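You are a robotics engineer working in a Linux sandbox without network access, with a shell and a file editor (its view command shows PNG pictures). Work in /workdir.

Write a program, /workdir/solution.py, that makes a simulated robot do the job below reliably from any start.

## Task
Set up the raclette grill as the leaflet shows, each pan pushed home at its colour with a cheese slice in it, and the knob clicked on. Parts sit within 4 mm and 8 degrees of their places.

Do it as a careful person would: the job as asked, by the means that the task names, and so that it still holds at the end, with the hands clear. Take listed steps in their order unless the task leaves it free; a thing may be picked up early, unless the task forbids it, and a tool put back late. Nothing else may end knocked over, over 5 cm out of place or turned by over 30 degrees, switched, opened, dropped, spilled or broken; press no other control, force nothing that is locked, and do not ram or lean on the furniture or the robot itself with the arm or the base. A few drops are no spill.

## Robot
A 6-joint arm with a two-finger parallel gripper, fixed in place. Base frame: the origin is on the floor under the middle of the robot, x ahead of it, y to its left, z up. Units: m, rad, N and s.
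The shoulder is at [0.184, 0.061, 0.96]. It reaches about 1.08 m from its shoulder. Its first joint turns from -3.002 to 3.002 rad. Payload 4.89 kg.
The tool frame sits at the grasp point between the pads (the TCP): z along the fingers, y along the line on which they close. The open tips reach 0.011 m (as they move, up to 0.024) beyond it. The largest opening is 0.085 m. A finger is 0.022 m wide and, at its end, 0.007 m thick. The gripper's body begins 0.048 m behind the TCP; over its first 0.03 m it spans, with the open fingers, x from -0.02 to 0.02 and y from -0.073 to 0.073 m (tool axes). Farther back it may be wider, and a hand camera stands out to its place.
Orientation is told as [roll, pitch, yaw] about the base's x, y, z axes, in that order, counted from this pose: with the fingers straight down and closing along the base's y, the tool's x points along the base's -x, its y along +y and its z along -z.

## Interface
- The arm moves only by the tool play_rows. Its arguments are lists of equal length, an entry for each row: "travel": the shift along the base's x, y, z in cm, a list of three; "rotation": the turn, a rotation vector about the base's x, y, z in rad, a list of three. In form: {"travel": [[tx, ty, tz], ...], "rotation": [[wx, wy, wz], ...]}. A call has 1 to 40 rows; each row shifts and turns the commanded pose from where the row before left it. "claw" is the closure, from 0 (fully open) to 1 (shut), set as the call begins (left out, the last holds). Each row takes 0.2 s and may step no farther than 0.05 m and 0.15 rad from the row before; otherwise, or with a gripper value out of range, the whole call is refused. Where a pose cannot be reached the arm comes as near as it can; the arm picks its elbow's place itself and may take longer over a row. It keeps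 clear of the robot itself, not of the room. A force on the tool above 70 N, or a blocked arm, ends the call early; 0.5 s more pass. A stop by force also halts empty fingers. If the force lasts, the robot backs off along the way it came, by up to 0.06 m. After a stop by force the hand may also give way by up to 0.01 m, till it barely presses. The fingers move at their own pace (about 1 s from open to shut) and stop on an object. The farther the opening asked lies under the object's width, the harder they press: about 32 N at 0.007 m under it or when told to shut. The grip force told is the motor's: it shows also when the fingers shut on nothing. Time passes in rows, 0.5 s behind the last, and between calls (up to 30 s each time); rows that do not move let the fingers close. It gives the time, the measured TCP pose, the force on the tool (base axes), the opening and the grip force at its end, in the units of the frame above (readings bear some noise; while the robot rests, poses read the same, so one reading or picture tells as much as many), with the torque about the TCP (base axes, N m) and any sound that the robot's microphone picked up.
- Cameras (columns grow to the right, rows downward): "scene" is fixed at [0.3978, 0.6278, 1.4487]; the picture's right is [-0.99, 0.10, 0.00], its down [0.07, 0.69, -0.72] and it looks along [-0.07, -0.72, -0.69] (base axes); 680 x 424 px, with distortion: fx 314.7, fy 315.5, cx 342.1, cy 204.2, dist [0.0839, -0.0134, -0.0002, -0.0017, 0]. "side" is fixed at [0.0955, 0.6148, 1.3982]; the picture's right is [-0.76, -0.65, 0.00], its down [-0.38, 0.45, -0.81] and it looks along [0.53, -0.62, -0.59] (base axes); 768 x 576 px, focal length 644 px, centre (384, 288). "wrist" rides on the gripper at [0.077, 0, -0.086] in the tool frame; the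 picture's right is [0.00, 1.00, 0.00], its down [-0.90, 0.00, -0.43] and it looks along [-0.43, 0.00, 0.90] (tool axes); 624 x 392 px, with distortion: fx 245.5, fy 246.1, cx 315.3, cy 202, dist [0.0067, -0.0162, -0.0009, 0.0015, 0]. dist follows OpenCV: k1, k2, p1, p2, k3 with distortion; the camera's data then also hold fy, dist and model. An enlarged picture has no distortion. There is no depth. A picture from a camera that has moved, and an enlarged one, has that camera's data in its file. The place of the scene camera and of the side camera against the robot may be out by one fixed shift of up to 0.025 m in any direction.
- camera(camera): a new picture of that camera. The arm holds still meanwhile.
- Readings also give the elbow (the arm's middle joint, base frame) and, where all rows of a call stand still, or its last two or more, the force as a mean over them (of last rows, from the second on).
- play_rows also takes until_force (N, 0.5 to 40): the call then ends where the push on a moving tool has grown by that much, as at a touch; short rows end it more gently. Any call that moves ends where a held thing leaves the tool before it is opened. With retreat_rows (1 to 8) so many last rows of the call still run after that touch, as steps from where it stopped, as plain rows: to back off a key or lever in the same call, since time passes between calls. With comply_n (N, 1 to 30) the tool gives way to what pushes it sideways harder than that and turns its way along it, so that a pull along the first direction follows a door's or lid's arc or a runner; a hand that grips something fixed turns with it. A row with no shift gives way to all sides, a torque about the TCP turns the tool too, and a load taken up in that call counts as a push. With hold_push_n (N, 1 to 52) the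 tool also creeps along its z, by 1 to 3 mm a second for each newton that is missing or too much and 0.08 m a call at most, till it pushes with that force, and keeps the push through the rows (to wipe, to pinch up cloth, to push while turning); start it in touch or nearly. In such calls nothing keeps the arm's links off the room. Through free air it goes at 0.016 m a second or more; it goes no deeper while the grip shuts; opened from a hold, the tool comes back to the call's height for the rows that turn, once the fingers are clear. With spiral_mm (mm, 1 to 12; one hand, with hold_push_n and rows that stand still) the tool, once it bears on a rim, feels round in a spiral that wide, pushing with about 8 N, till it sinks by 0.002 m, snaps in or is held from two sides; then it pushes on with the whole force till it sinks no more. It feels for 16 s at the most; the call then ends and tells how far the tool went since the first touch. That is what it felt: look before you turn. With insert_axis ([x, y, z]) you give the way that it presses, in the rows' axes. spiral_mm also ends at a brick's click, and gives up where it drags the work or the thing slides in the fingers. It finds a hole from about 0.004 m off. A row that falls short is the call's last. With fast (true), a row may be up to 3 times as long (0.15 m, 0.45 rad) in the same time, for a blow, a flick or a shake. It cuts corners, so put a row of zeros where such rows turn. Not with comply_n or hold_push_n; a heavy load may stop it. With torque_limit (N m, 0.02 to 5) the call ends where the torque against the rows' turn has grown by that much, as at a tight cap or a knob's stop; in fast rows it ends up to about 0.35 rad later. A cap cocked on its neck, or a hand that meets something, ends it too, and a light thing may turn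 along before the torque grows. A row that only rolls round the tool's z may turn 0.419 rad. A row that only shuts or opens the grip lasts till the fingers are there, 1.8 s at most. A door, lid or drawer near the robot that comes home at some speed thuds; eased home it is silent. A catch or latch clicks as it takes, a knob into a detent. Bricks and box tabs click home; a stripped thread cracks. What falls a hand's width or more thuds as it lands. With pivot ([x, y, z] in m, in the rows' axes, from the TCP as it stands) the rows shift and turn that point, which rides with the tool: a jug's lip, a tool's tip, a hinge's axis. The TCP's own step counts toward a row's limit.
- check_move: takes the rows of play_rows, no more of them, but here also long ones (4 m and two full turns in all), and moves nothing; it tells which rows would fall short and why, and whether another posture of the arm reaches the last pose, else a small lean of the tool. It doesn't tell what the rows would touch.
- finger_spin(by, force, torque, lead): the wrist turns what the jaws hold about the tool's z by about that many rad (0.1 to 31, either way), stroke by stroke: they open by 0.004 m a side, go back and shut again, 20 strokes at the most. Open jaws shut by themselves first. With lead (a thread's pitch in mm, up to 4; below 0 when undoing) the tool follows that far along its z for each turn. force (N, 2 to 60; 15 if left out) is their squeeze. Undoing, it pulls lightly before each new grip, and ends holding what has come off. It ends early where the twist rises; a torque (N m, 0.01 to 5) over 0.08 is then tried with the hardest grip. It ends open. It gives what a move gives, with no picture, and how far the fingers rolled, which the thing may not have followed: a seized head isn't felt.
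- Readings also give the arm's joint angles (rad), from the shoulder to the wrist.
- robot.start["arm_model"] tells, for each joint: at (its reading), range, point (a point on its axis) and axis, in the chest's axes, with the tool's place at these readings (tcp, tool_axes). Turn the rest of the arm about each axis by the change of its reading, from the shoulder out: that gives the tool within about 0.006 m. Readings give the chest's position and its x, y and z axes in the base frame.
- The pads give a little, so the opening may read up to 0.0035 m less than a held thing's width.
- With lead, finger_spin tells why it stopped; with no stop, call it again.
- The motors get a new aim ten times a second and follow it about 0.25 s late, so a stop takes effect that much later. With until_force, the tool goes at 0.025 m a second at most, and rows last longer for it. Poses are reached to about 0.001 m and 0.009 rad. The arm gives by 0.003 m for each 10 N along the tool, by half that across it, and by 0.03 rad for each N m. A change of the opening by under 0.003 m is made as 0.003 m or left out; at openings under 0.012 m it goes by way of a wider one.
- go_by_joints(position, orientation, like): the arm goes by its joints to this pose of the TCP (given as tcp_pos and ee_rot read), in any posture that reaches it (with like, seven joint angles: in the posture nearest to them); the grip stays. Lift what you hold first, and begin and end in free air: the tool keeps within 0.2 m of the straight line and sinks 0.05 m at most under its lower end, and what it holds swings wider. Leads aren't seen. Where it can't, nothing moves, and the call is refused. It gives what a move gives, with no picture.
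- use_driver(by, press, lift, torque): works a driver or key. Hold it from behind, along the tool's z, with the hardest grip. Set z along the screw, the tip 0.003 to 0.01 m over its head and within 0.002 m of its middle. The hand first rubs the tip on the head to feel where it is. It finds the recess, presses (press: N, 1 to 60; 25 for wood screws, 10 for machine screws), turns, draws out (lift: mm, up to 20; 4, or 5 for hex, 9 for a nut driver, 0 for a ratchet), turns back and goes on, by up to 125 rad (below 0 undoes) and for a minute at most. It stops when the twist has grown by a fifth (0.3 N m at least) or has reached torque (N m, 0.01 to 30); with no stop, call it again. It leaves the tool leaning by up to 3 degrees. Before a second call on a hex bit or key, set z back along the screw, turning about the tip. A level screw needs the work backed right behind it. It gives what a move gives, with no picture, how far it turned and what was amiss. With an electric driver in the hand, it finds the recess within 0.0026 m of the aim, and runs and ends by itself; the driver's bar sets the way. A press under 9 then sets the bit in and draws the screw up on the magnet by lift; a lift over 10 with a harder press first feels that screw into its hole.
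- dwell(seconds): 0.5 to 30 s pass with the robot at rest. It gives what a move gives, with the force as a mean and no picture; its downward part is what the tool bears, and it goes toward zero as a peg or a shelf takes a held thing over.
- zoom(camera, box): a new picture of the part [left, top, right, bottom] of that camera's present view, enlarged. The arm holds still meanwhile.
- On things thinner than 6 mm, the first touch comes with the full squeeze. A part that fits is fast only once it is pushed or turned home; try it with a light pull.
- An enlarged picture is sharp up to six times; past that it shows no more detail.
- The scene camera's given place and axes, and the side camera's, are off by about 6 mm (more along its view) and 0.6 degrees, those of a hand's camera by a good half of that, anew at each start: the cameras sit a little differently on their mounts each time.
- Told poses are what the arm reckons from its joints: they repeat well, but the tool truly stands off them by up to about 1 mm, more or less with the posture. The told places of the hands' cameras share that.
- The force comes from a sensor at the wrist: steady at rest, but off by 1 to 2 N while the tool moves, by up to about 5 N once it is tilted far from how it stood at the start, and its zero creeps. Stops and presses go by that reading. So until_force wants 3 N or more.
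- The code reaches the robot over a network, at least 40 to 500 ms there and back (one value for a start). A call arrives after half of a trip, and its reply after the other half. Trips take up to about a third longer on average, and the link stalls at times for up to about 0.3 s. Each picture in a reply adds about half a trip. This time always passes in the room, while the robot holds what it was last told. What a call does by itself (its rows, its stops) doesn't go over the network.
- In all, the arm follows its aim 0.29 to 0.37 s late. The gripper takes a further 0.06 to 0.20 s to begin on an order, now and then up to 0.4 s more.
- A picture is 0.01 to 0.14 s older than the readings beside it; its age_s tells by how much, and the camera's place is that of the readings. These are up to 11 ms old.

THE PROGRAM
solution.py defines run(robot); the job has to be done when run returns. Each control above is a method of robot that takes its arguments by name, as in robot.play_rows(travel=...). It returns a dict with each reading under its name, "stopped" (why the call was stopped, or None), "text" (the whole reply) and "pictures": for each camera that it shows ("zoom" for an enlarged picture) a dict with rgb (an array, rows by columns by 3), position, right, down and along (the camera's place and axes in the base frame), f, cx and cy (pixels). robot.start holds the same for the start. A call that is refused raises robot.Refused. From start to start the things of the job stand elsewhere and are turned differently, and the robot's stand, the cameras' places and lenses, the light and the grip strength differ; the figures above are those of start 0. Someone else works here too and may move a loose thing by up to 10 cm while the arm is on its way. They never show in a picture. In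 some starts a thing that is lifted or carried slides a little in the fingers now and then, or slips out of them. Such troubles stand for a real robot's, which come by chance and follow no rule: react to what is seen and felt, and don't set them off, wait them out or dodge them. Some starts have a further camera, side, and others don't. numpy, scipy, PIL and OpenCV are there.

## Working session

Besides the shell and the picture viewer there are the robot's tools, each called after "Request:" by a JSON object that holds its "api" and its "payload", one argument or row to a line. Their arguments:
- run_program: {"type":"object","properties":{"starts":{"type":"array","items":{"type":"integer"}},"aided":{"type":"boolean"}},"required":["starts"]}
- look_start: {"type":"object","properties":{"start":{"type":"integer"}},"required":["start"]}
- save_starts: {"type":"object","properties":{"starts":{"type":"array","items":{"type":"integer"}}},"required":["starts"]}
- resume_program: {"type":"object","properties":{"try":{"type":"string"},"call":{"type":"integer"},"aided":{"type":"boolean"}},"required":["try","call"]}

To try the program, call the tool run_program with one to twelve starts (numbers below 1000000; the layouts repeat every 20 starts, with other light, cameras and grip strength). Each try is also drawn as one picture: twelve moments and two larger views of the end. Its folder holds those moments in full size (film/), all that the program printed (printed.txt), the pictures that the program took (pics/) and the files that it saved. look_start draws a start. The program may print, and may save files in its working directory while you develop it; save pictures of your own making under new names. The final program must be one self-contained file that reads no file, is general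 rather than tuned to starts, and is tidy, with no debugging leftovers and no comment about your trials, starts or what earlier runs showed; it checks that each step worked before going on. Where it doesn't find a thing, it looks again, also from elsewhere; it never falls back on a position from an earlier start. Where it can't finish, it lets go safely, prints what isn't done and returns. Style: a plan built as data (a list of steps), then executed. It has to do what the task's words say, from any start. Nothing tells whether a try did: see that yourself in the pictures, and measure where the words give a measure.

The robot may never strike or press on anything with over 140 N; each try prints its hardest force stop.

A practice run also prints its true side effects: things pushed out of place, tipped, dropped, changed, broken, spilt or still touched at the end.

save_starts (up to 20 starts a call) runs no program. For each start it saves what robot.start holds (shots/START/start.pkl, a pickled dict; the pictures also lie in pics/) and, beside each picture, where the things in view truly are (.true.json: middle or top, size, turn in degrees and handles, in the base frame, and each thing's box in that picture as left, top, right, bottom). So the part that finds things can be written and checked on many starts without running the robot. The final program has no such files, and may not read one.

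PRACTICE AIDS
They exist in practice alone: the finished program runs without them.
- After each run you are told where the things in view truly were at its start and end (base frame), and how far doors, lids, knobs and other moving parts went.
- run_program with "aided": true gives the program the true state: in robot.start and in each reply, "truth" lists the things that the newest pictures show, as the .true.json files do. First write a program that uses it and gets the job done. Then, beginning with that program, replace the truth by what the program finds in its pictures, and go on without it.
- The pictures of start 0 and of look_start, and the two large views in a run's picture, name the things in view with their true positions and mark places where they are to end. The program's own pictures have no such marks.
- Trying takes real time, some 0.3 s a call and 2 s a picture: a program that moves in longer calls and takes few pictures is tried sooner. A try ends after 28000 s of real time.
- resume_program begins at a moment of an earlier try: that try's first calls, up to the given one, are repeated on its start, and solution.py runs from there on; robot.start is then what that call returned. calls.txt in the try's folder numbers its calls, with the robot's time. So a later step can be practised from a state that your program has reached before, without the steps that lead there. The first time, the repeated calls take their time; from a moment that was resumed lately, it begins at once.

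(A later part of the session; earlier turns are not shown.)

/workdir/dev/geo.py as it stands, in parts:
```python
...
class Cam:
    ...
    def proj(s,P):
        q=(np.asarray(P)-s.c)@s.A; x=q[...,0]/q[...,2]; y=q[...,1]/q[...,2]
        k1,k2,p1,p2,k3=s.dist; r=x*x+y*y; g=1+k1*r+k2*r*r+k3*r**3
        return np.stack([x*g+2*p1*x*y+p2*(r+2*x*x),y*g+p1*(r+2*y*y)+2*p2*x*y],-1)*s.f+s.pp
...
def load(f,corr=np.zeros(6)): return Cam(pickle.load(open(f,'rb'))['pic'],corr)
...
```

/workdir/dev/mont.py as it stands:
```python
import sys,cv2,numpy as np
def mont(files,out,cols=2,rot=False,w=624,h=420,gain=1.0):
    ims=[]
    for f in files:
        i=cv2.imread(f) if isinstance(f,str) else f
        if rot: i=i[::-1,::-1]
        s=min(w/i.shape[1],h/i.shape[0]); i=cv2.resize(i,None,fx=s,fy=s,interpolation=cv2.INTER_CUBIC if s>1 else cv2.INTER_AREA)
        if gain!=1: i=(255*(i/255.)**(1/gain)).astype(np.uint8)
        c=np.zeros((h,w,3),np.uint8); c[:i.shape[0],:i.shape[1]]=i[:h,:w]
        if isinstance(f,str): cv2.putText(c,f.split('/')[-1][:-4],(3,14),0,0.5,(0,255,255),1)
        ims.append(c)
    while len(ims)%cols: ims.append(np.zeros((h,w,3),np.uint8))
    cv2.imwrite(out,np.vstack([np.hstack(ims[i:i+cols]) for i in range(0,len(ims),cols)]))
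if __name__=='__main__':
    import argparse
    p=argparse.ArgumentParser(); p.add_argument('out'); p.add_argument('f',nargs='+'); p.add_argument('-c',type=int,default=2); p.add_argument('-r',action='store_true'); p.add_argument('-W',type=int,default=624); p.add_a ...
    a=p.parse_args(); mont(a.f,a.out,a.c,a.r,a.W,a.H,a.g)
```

Request:
{"api": "run_program", "payload": {
  "starts": [5,10,15,18],
  "aided": true
}}

```text
start 5: the program ran to its end; ended at 43 s after 30 calls; force stops 0; side effects: none; picture: runs/008_start5/film.png
truly, at the start (base frame, m): raclette grill middle [0.647, 0.099, 0.784], turned -90.0 degrees; red raclette pan middle [0.529, 0.375, 0.755], turned 0.0 degrees; yellow raclette pan middle [0.608, 0.375, 0.755], turned 0.0 degrees; green raclette pan middle [0.687, 0.375, 0.755], turned 0.0 degrees; blue raclette pan middle [0.766, 0.375, 0.755], turned 0.0 degrees; raclette slice middle [0.543, 0.497, 0.771], turned -90.0 degrees; raclette slice middle [0.753, 0.497, 0.771], turned -90.0 degrees; raclette slice middle [0.613, 0.497, 0.771], turned -90.0 degrees; raclette slice middle [0.683, 0.497, 0.771], turned -90.0 degrees; ribbed plate middle [0.697, -0.2, 0.76], turned -89.0 degrees; pancake plate middle [0.56, -0.202, 0.76], turned -89.0 degrees; cheese scraper middle [0.712, -0.323, 0.802], turned -89.0 degrees; cheese scraper middle [0.656, -0.324, 0.802], turned -89.0 degrees; cheese scraper middle [0.6, -0.324, 0.802], turned -89.0 degrees; cheese scraper middle [0.544, -0.325, 0.802], turned -89.0 degrees; heat knob middle [0.773, -0.32, 0.756], turned -89.0 degrees
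truly, at the end (base frame, m): raclette grill middle [0.647, 0.099, 0.784], turned -90.0 degrees; red raclette pan middle [0.529, 0.375, 0.755], turned 0.0 degrees; yellow raclette pan middle [0.608, 0.375, 0.755], turned 0.0 degrees; green raclette pan middle [0.687, 0.375, 0.755], turned 0.0 degrees; blue raclette pan middle [0.766, 0.375, 0.755], turned 0.0 degrees; raclette slice middle [0.543, 0.497, 0.771], turned -90.0 degrees; raclette slice middle [0.753, 0.497, 0.771], turned -90.0 degrees; raclette slice middle [0.613, 0.497, 0.771], turned -90.0 degrees; raclette slice middle [0.683, 0.497, 0.771], turned -90.0 degrees; ribbed plate middle [0.697, -0.2, 0.76], turned -89.0 degrees; pancake plate middle [0.56, -0.202, 0.76], turned -89.0 degrees; cheese scraper middle [0.712, -0.323, 0.802], turned -89.0 degrees; cheese scraper middle [0.656, -0.324, 0.802], turned -89.0 degrees; cheese scraper middle [0.6, -0.324, 0.802], turned -89.0 degrees; cheese scraper middle [0.544, -0.325, 0.802], turned -89.0 degrees; heat knob middle [0.773, -0.32, 0.756], turned -89.0 degrees

start 10: the program ran to its end; ended at 44 s after 30 calls; force stops 0; side effects: none; picture: runs/008_start10/film.png
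truly, at the start (base frame, m): raclette grill middle [0.581, 0.044, 0.784], turned -91.0 degrees; red raclette pan middle [0.479, 0.325, 0.755], turned 0.0 degrees; yellow raclette pan middle [0.558, 0.325, 0.755], turned 0.0 degrees; green raclette pan middle [0.637, 0.325, 0.755], turned 0.0 degrees; blue raclette pan middle [0.716, 0.325, 0.755], turned 0.0 degrees; raclette slice middle [0.493, 0.447, 0.771], turned -90.0 degrees; raclette slice middle [0.703, 0.447, 0.771], turned -90.0 degrees; raclette slice middle [0.563, 0.447, 0.771], turned -90.0 degrees; raclette slice middle [0.633, 0.447, 0.771], turned -90.0 degrees; ribbed plate middle [0.648, -0.25, 0.76], turned -90.0 degrees; pancake plate middle [0.511, -0.25, 0.76], turned -90.0 degrees; cheese scraper middle [0.662, -0.373, 0.802], turned -90.0 degrees; cheese scraper middle [0.606, -0.373, 0.802], turned -90.0 degrees; cheese scraper middle [0.55, -0.373, 0.802], turned -90.0 degrees; cheese scraper middle [0.494, -0.373, 0.802], turned -90.0 degrees; heat knob middle [0.723, -0.37, 0.756], turned -90.0 degrees
truly, at the end (base frame, m): raclette grill middle [0.581, 0.044, 0.784], turned -91.0 degrees; red raclette pan middle [0.479, 0.325, 0.755], turned 0.0 degrees; yellow raclette pan middle [0.558, 0.325, 0.755], turned 0.0 degrees; green raclette pan middle [0.637, 0.325, 0.755], turned 0.0 degrees; blue raclette pan middle [0.716, 0.325, 0.755], turned 0.0 degrees; raclette slice middle [0.493, 0.447, 0.771], turned -90.0 degrees; raclette slice middle [0.703, 0.447, 0.771], turned -90.0 degrees; raclette slice middle [0.563, 0.447, 0.771], turned -90.0 degrees; raclette slice middle [0.633, 0.447, 0.771], turned -90.0 degrees; ribbed plate middle [0.648, -0.25, 0.76], turned -90.0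 degrees; pancake plate middle [0.511, -0.25, 0.76], turned -90.0 degrees; cheese scraper middle [0.662, -0.373, 0.802], turned -90.0 degrees; cheese scraper middle [0.606, -0.373, 0.802], turned -90.0 degrees; cheese scraper middle [0.55, -0.373, 0.802], turned -90.0 degrees; cheese scraper middle [0.494, -0.373, 0.802], turned -90.0 degrees; heat knob middle [0.723, -0.37, 0.756], turned -90.0 degrees

start 15: the program ran to its end; ended at 51 s after 30 calls; force stops 0; side effects: none; picture: runs/008_start15/film.png
truly, at the start (base frame, m): raclette grill middle [0.577, 0.153, 0.784], turned -90.0 degrees; red raclette pan middle [0.48, 0.425, 0.755], turned 0.0 degrees; yellow raclette pan middle [0.559, 0.425, 0.755], turned 0.0 degrees; green raclette pan middle [0.638, 0.424, 0.755], turned 0.0 degrees; blue raclette pan middle [0.717, 0.424, 0.755], turned 0.0 degrees; raclette slice middle [0.493, 0.547, 0.771], turned -90.0 degrees; raclette slice middle [0.703, 0.547, 0.771], turned -90.0 degrees; raclette slice middle [0.563, 0.547, 0.771], turned -90.0 degrees; raclette slice middle [0.633, 0.547, 0.771], turned -90.0 degrees; ribbed plate middle [0.648, -0.15, 0.76], turned -90.0 degrees; pancake plate middle [0.511, -0.15, 0.76], turned -90.0 degrees; cheese scraper middle [0.662, -0.273, 0.802], turned -90.0 degrees; cheese scraper middle [0.606, -0.273, 0.802], turned -90.0 degrees; cheese scraper middle [0.55, -0.273, 0.802], turned -90.0 degrees; cheese scraper middle [0.494, -0.273, 0.802], turned -90.0 degrees; heat knob middle [0.723, -0.27, 0.756], turned -90.0 degrees
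truly, at the end (base frame, m): raclette grill middle [0.577, 0.153, 0.784], turned -90.0 degrees; red raclette pan middle [0.48, 0.425, 0.755], turned 0.0 degrees; yellow raclette pan middle [0.559, 0.425, 0.755], turned 0.0 degrees; green raclette pan middle [0.638, 0.424, 0.755], turned 0.0 degrees; blue raclette pan middle [0.717, 0.424, 0.755], turned 0.0 degrees; raclette slice middle [0.493, 0.547, 0.771], turned -90.0 degrees; raclette slice middle [0.703, 0.547, 0.771], turned -90.0 degrees; raclette slice middle [0.563, 0.547, 0.771], turned -90.0 degrees; raclette slice middle [0.633, 0.547, 0.771], turned -90.0 degrees; ribbed plate middle [0.648, -0.15, 0.76], turned -90.0 degrees; pancake plate middle [0.511, -0.15, 0.76], turned -90.0 degrees; cheese scraper middle [0.662, -0.273, 0.802], turned -90.0 degrees; cheese scraper middle [0.606, -0.273, 0.802], turned -90.0 degrees; cheese scraper middle [0.55, -0.273, 0.802], turned -90.0 degrees; cheese scraper middle [0.494, -0.273, 0.802], turned -90.0 degrees; heat knob middle [0.723, -0.27, 0.756], turned -90.0 degrees

start 18: the program ran to its end; ended at 37 s after 30 calls; force stops 0; side effects: none; picture: runs/008_start18/film.png
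truly, at the start (base frame, m): raclette grill middle [0.553, 0.09, 0.784], turned -90.0 degrees; red raclette pan middle [0.429, 0.375, 0.755], turned 0.0 degrees; yellow raclette pan middle [0.508, 0.375, 0.755], turned 0.0 degrees; green raclette pan middle [0.587, 0.375, 0.755], turned 0.0 degrees; blue raclette pan middle [0.666, 0.375, 0.755], turned 0.0 degrees; raclette slice middle [0.443, 0.497, 0.771], turned -90.0 degrees; raclette slice middle [0.653, 0.497, 0.771], turned -90.0 degrees; raclette slice middle [0.513, 0.497, 0.771], turned -90.0 degrees; raclette slice middle [0.583, 0.497, 0.771], turned -90.0 degrees; ribbed plate middle [0.598, -0.2, 0.76], turned -90.0 degrees; pancake plate middle [0.461, -0.2, 0.76], turned -90.0 degrees; cheese scraper middle [0.612, -0.323, 0.802], turned -90.0 degrees; cheese scraper middle [0.556, -0.323, 0.802], turned -90.0 degrees; cheese scraper middle [0.5, -0.323, 0.802], turned -90.0 degrees; cheese scraper middle [0.444, -0.323, 0.802], turned -90.0 degrees; heat knob middle [0.673, -0.32, 0.756], turned -90.0 degrees
truly, at the end (base frame, m): raclette grill middle [0.553, 0.09, 0.784], turned -90.0 degrees; red raclette pan middle [0.429, 0.375, 0.755], turned 0.0 degrees; yellow raclette pan middle [0.508, 0.375, 0.755], turned 0.0 degrees; green raclette pan middle [0.587, 0.375, 0.755], turned 0.0 degrees; blue raclette pan middle [0.666, 0.375, 0.755], turned 0.0 degrees; raclette slice middle [0.443, 0.497, 0.771], turned -90.0 degrees; raclette slice middle [0.653, 0.497, 0.771], turned -90.0 degrees; raclette slice middle [0.513, 0.497, 0.771], turned -90.0 degrees; raclette slice middle [0.583, 0.497, 0.771], turned -90.0 degrees; ribbed plate middle [0.598, -0.2, 0.76], turned -90.0 degrees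; pancake plate middle [0.461, -0.2, 0.76], turned -90.0 degrees; cheese scraper middle [0.612, -0.323, 0.802], turned -90.0 degrees; cheese scraper middle [0.556, -0.323, 0.802], turned -90.0 degrees; cheese scraper middle [0.5, -0.323, 0.802], turned -90.0 degrees; cheese scraper middle [0.444, -0.323, 0.802], turned -90.0 degrees; heat knob middle [0.673, -0.32, 0.756], turned -90.0 degrees
```

```bash
cd /workdir; F=""; for n in g0 tl tr pancake; do for r in 007_start3 008_start5 008_start10 008_start15 008_start18; do F="$F runs/$r/$n.png"; done; done; python3 dev/mont.py v/m.png $F -c 5 -W 380 -H 280
```

```text
(no output)
```

View /workdir/v/m.png

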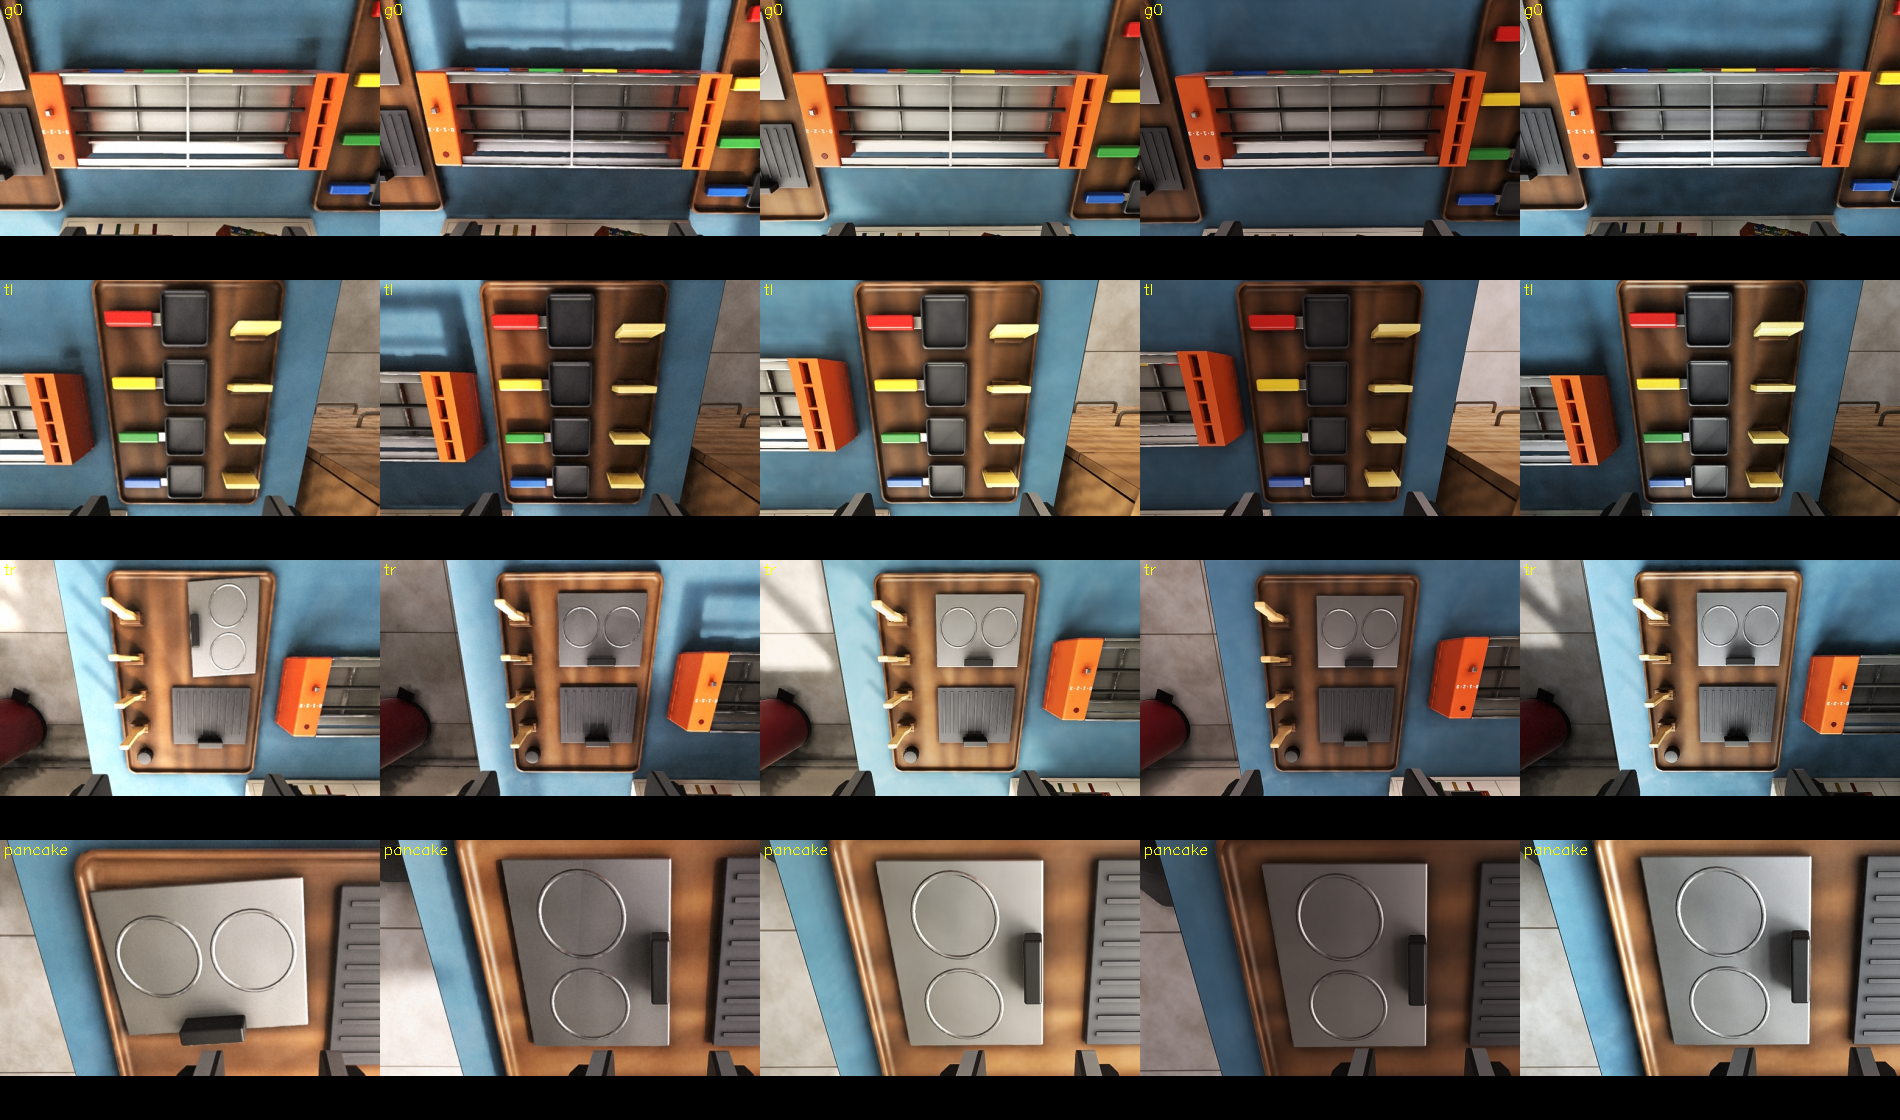

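```bash
cd /workdir; cat > dev/col.py <<'EOF'
import sys; sys.path.insert(0,'dev')
from geo import *
import collections
S=collections.defaultdict(list)
def Rz(a): return Rot.from_euler('z',a,degrees=True).as_matrix()
for r in sorted(glob.glob('runs/00[78]_*')):
    T=pickle.load(open(r+'/truth.dat','rb'))
    for n in ('survey','g0','g1','g2','tl','tr','yellow','blue','slice','ribbed','pancake','scraper','knob'):
        c=load(f'{r}/{n}.pkl'); im=cv2.GaussianBlur(c.rgb,(0,0),1).astype(np.float32)
        hsv=cv2.cvtColor(im/255,cv2.COLOR_RGB2HSV)
        def add(k,t,loc):
            P=np.array(t['centre'])+Rz(t['yaw'])@np.array(loc)/1000; u,v=c.proj(P)
            if (P-c.c)@c.A[:,2]>0 and 3<u<im.shape[1]-3 and 3<v<im.shape[0]-3 and ((P-c.c)@c.A[:,1])/((P-c.c)@c.A[:,2])<0.1:
                h=hsv[int(v),int(u)].copy(); h[0]=(h[0]+60)%360-60; S[k].append(h)
        for t in T:
            nm=t['name']
            if 'grill' in nm: add('orange',t,[155,-40,35]); add('orange',t,[155,25,35]); add('table',t,[0,-90,-44]);add('table',t,[0,90,-44])
            if 'pan' in nm.split(): add(nm[:5],t,[0,-37,9]); add('bowl',t,[0,35,-6]); add('tray',t,[35,-40,-9])
            if 'slice' in nm: add('slice',t,[0,0,20])
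            if 'plate' in nm: add(nm[:5],t,[0,-40,-9]); add('phandle',t,[0,45,14]); add('tray',t,[90,0,-14])
            if 'scraper' in nm and n in('tr','scraper'): add('scraper',t,[0,0,20])
            if 'knob' in nm: add('knob',t,[0,0,10])
for k,v in S.items():
    v=np.array(v); print(f'{k:8s}',len(v),'H',np.percentile(v[:,0],[3,20,50,80,97]).round(),'S',np.percentile(v[:,1],[3,20,50,80,97]).round(2),'V',np.percentile(v[:,2],[3,20,50,80,97]).round(2))
EOF
python3 dev/col.py;  F=""; for n in survey yellow slice scraper knob; do for r in 007_start7 008_start5 008_start15 ; do F="$F runs/$r/$n.png"; done; done; python3 dev/mont.py v/m.png $F -c 3 -W 480 -H 300
```

```text
orange   69 H [16. 16. 28. 33. 39.] S [0.62 0.68 0.74 0.8  0.85] V [0.82 0.92 0.98 1.   1.  ]
table    77 H [ 30. 199. 204. 207. 211.] S [0.01 0.3  0.39 0.42 0.49] V [0.25 0.34 0.53 0.68 0.9 ]
red r    24 H [1. 2. 2. 3. 3.] S [0.8  0.81 0.83 0.86 0.88] V [0.63 0.77 0.89 0.99 1.  ]
bowl     75 H [-60.  -2.  30. 240. 280.] S [0.03 0.05 0.06 0.09 0.11] V [0.14 0.21 0.27 0.38 0.78]
tray     148 H [19. 21. 23. 26. 31.] S [0.42 0.52 0.58 0.62 0.68] V [0.21 0.26 0.37 0.62 0.84]
yello    20 H [46. 49. 55. 60. 60.] S [0.47 0.57 0.74 0.81 0.84] V [0.76 0.91 0.99 1.   1.  ]
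green    30 H [113. 116. 118. 122. 124.] S [0.42 0.51 0.58 0.6  0.62] V [0.35 0.47 0.65 0.81 0.91]
blue     18 H [216. 219. 220. 223. 224.] S [0.65 0.72 0.74 0.75 0.77] V [0.42 0.64 0.75 0.85 0.9 ]
slice    66 H [39. 43. 50. 56. 64.] S [0.07 0.25 0.41 0.56 0.69] V [0.41 0.68 0.93 0.99 1.  ]
ribbe    31 H [-60.  -7.  26. 228. 244.] S [0.03 0.05 0.07 0.1  0.11] V [0.16 0.25 0.3  0.41 0.45]
phandle  58 H [-20.  10.  21.  52. 240.] S [0.02 0.03 0.09 0.14 0.22] V [0.13 0.16 0.24 0.34 0.53]
panca    28 H [-28.  16.  30.  99. 230.] S [0.01 0.03 0.09 0.12 0.15] V [0.36 0.41 0.58 0.71 0.82]
knob     11 H [  0.  10.  20.  34. 179.] S [0.03 0.03 0.11 0.15 0.17] V [0.14 0.21 0.26 0.31 0.38]
scraper  56 H [ 23.  29.  36.  43. 110.] S [0.01 0.3  0.52 0.6  0.64] V [0.47 0.65 0.8  0.98 1.  ]
```

View /workdir/v/m.png

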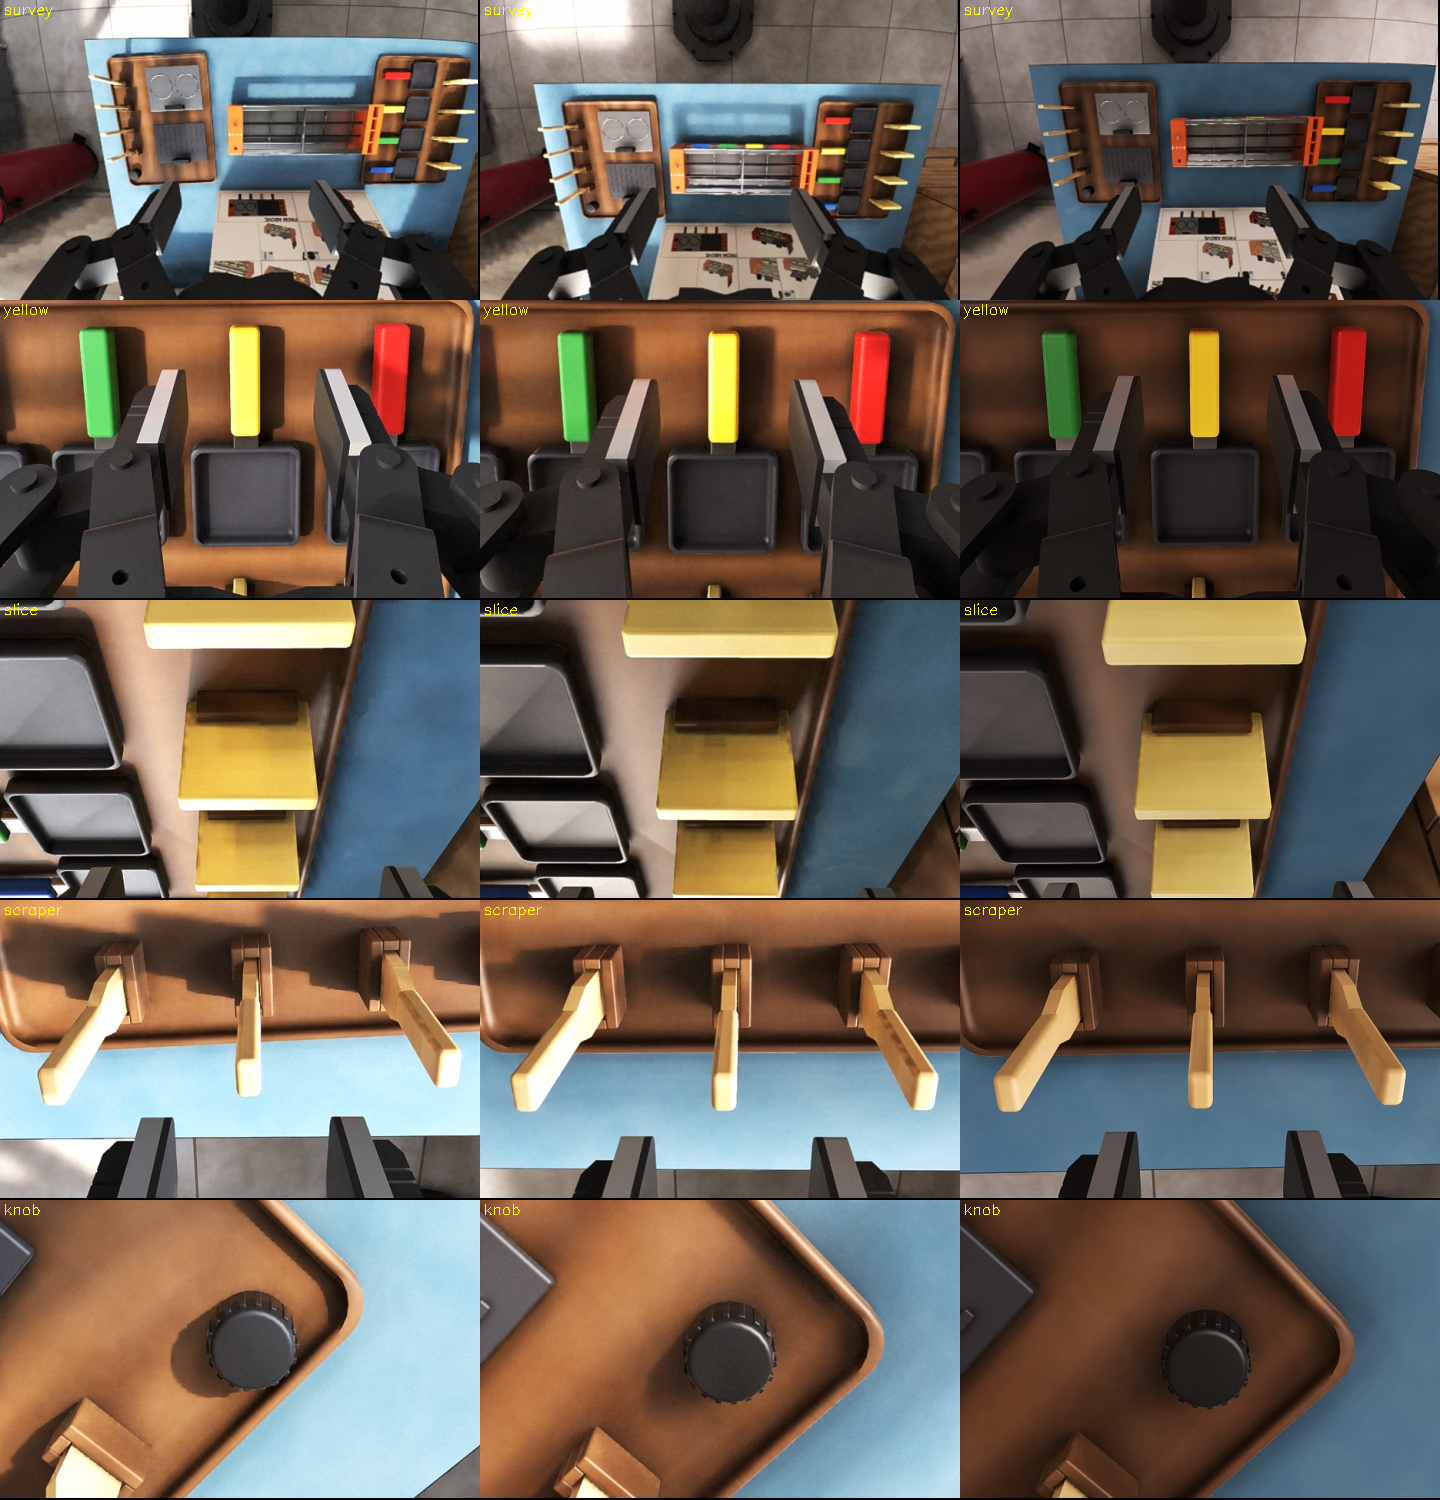

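```bash
cd /workdir && ls && cat dev/base.py && cat dev/geo.py && cat dev/mont.py && ls runs runs/007_start3
```

```text
dev
pics
runs
shots
solution.py
start0
tools_view.py
v
import numpy as np, cv2, pickle
from scipy.spatial.transform import Rotation as Rot
R0=np.diag([-1.,1,-1])
def Rz(a): return Rot.from_euler('z',a,degrees=True).as_matrix()
def Ry(a): return Rot.from_euler('y',a,degrees=True).as_matrix()
def Rx(a): return Rot.from_euler('x',a,degrees=True).as_matrix()
def ori(yaw=0,pitch=0,roll=0): return Rot.from_euler('xyz',[roll,pitch,yaw],degrees=True).as_matrix()@R0
class Arm:
    def __init__(s,robot):
        s.r=robot; s.take(robot.start); s.truth={}
    def take(s,o):
        s.o=o
        if 'tcp_pos' in o:
            s.p=np.array(o['tcp_pos']); s.R=Rot.from_euler('xyz',o['ee_rot']).as_matrix()@R0
        return o
    def log(s,tag,o):
        known=('time','tcp_pos','ee_rot','wrist_force','ft_torque','opening','gripper_force','joint','elbow','chest')
        extra=[l for l in o['text'].split('\n') if not l.startswith(known)]
        print(tag,o['time'],o['tcp_pos'],o['ee_rot'],'F',o['wrist_force'],o['ft_torque'],'op',o['opening'],o['gripper_force'],o['stopped'] or '',extra or '')
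    def by(s,d,w=(0,0,0),step=0.04,rstep=0.14,rest=0,tag='by',**k):
        d=np.array(d,float); w=np.array(w,float)
        n=max(1,int(np.ceil(max(np.linalg.norm(d)/step,np.linalg.norm(w)/rstep))))
        o=s.take(s.r.play_rows(travel=[list(d/n*100)]*n+[[0,0,0]]*rest,rotation=[list(w/n)]*n+[[0,0,0]]*rest,**k))
        s.log(tag,o); return o
    def go(s,p=None,R=None,**k):
        p=s.p if p is None else np.array(p,float); R=s.R if R is None else R
        return s.by(p-s.p,Rot.from_matrix(R@s.R.T).as_rotvec(),tag='go '+str(np.round(p,4)),**k)
    def grip(s,w):
        return s.by([0,0,0],claw=float(np.clip(1-w/0.085,0,1)),tag=f'grip {w}')
    def check(s,p,R):
        return s.r.check_move(travel=[list((np.array(p)-s.p)*100)],rotation=[list(Rot.from_matrix(R@s.R.T).as_rotvec())])
    def save(s,name,pic,truth=None):
        pickle.dump(dict(pic=pic,tcp=s.p,R=s.R,opening=s.o['opening'],truth=truth),open(name+'.pkl','wb'))
        cv2.imwrite(name+'.png',pic['rgb'][:,:,::-1])
    def shot(s,name,cam='wrist'):
        o=s.r.camera(camera=cam); s.save(name,o['pictures'][cam],o.get('truth')); return o
    def zoom(s,name,box,cam='wrist'):
        o=s.r.zoom(camera=cam,box=box); s.save(name,o['pictures']['zoom'],o.get('truth')); return o
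    def watch(s,name,P,half=0.1,cam='side'):
        c=s.r.start['pictures'][cam] if cam in s.r.start['pictures'] else s.r.camera(camera=cam)['pictures'][cam]
        q=np.array([c['right'],c['down'],c['along']])@(np.array(P)-c['position']); u=c['cx']+c['f']*q[0]/q[2]; v=c['cy']+c['f']*q[1]/q[2]; h=half*c['f']/q[2]
        H,W=c['rgb'].shape[:2]
        return s.zoom(name,[int(max(0,u-h*4/3)),int(max(0,v-h)),int(min(W,u+h*4/3)),int(min(H,v+h))],cam)
def tr(o,name): 
    for t in o['truth']:
        if name in t['name']: print('   TRUE',t['name'],t['centre'],t['yaw'],t['tilt'],t['foot_top_z'])
def box_zoom(a,name,lo,hi,maxz=6):
    import itertools
    P=np.array(list(itertools.product(*zip(lo,hi))))
    c=a.p+a.R@[0.077,0,-0.086]; A=a.R@np.array([[0,1,0],[-0.9027,0,-0.4301],[-0.4301,0,0.9027]]).T
    q=(P-c)@A; uv=q[:,:2]/q[:,2:]*246+[315,202]
    l,h=uv.min(0),uv.max(0); m=(l+h)/2; s=np.maximum((h-l)/2,[312/maxz,196/maxz])
    l=np.clip(m-s,0,[624,392]); h=np.clip(m+s,0,[624,392])
    return a.zoom(name,[int(l[0]),int(l[1]),int(h[0]),int(h[1])])
def camto(a,target,dist,yaw,pitch,off=0):
    R=ori(yaw,pitch); d=R@Ry(off)@np.array([-0.43,0,0.903]); p=np.array(target)-d*dist-R@[0.077,0,-0.086]
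    return a.go(p,R,step=0.048)
import numpy as np, cv2, pickle, glob, json
from scipy.spatial.transform import Rotation as Rot
from scipy.optimize import least_squares
class Cam:
    def __init__(s,pic,corr=np.zeros(6)):
        s.pic=pic; s.rgb=pic['rgb']
        A=np.array([pic['right'],pic['down'],pic['along']]).T
        u,_,v=np.linalg.svd(A); s.A0=u@v; s.c0=np.array(pic['position'])
        s.f=np.array([pic['f'],pic.get('fy',pic['f'])]); s.pp=np.array([pic['cx'],pic['cy']]); s.dist=np.array(pic.get('dist',np.zeros(5)),float)
        s.set(corr)
    def set(s,corr):
        s.A=s.A0@Rot.from_rotvec(corr[3:6]).as_matrix(); s.c=s.c0+s.A0@corr[:3]
    def proj(s,P):
        q=(np.asarray(P)-s.c)@s.A; x=q[...,0]/q[...,2]; y=q[...,1]/q[...,2]
        k1,k2,p1,p2,k3=s.dist; r=x*x+y*y; g=1+k1*r+k2*r*r+k3*r**3
        return np.stack([x*g+2*p1*x*y+p2*(r+2*x*x),y*g+p1*(r+2*y*y)+2*p2*x*y],-1)*s.f+s.pp
    def norm(s,uv):
        K=np.array([[s.f[0],0,s.pp[0]],[0,s.f[1],s.pp[1]],[0,0,1]])
        n=cv2.undistortPoints(np.asarray(uv,float).reshape(-1,1,2),K,s.dist).reshape(-1,2)
        return np.c_[n,np.ones(len(n))]
    def ray(s,uv): return s.norm(uv)@s.A.T
    def onz(s,uv,z):
        d=s.ray(uv); return s.c+d*((z-s.c[2])/d[:,2])[:,None]
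    def rect(s,O,U,V,ur,vr,res):
        u=np.arange(ur[0],ur[1],res); v=np.arange(vr[0],vr[1],res)
        P=np.array(O)+u[None,:,None]*np.array(U)+v[:,None,None]*np.array(V)
        m=s.proj(P).astype(np.float32)
        return cv2.remap(s.rgb,m[...,0],m[...,1],cv2.INTER_CUBIC)
def load(f,corr=np.zeros(6)): return Cam(pickle.load(open(f,'rb'))['pic'],corr)
def grid(im,ur,vr,res,step=0.01):
    im=np.ascontiguousarray(im[:,:,::-1]); im=(255*(im/255.)**0.8).astype(np.uint8)
    for k in range(int(np.ceil(ur[0]/step)),int(ur[1]/step)+1):
        x=int(round((k*step-ur[0])/res)); im[::4,min(x,im.shape[1]-1)]=(0,255,0); cv2.putText(im,f'{k*step*1000:.0f}',(x+1,10),0,0.35,(0,255,255),1)
    for k in range(int(np.ceil(vr[0]/step)),int(vr[1]/step)+1):
        y=int(round((k*step-vr[0])/res)); im[min(y,im.shape[0]-1),::4]=(0,255,0); cv2.putText(im,f'{k*step*1000:.0f}',(1,y-1),0,0.35,(0,255,255),1)
    return im
import sys,cv2,numpy as np
def mont(files,out,cols=2,rot=False,w=624,h=420,gain=1.0):
    ims=[]
    for f in files:
        i=cv2.imread(f) if isinstance(f,str) else f
        if rot: i=i[::-1,::-1]
        s=min(w/i.shape[1],h/i.shape[0]); i=cv2.resize(i,None,fx=s,fy=s,interpolation=cv2.INTER_CUBIC if s>1 else cv2.INTER_AREA)
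        if gain!=1: i=(255*(i/255.)**(1/gain)).astype(np.uint8)
        c=np.zeros((h,w,3),np.uint8); c[:i.shape[0],:i.shape[1]]=i[:h,:w]
        if isinstance(f,str): cv2.putText(c,f.split('/')[-1][:-4],(3,14),0,0.5,(0,255,255),1)
        ims.append(c)
    while len(ims)%cols: ims.append(np.zeros((h,w,3),np.uint8))
    cv2.imwrite(out,np.vstack([np.hstack(ims[i:i+cols]) for i in range(0,len(ims),cols)]))
if __name__=='__main__':
    import argparse
    p=argparse.ArgumentParser(); p.add_argument('out'); p.add_argument('f',nargs='+'); p.add_argument('-c',type=int,default=2); p.add_argument('-r',action='store_true'); p.add_argument('-W',type=int,default=624); p.add_argument('-H',type=int,default=392); p.add_argument('-g',type=float,default=1.0)
    a=p.parse_args(); mont(a.f,a.out,a.c,a.r,a.W,a.H,a.g)
runs:
002_start0
003_start0
004_start0
005_start1
006_start1
007_start12
007_start3
007_start4
007_start7
008_start10
008_start15
008_start18
008_start5

runs/007_start3:
blue.pkl
blue.png
calls.txt
film
film.png
fing.pkl
fing.png
g0.pkl
g0.png
g1.pkl
g1.png
g2.pkl
g2.png
knob.pkl
knob.png
pancake.pkl
pancake.png
pics
printed.txt
ribbed.pkl
ribbed.png
scraper.pkl
scraper.png
slice.pkl
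slice.png
solution.py
survey.pkl
survey.png
tl.pkl
tl.png
tl_full.pkl
tl_full.png
tr.pkl
tr.png
tr_full.pkl
tr_full.png
truth.dat
yellow.pkl
yellow.png
```

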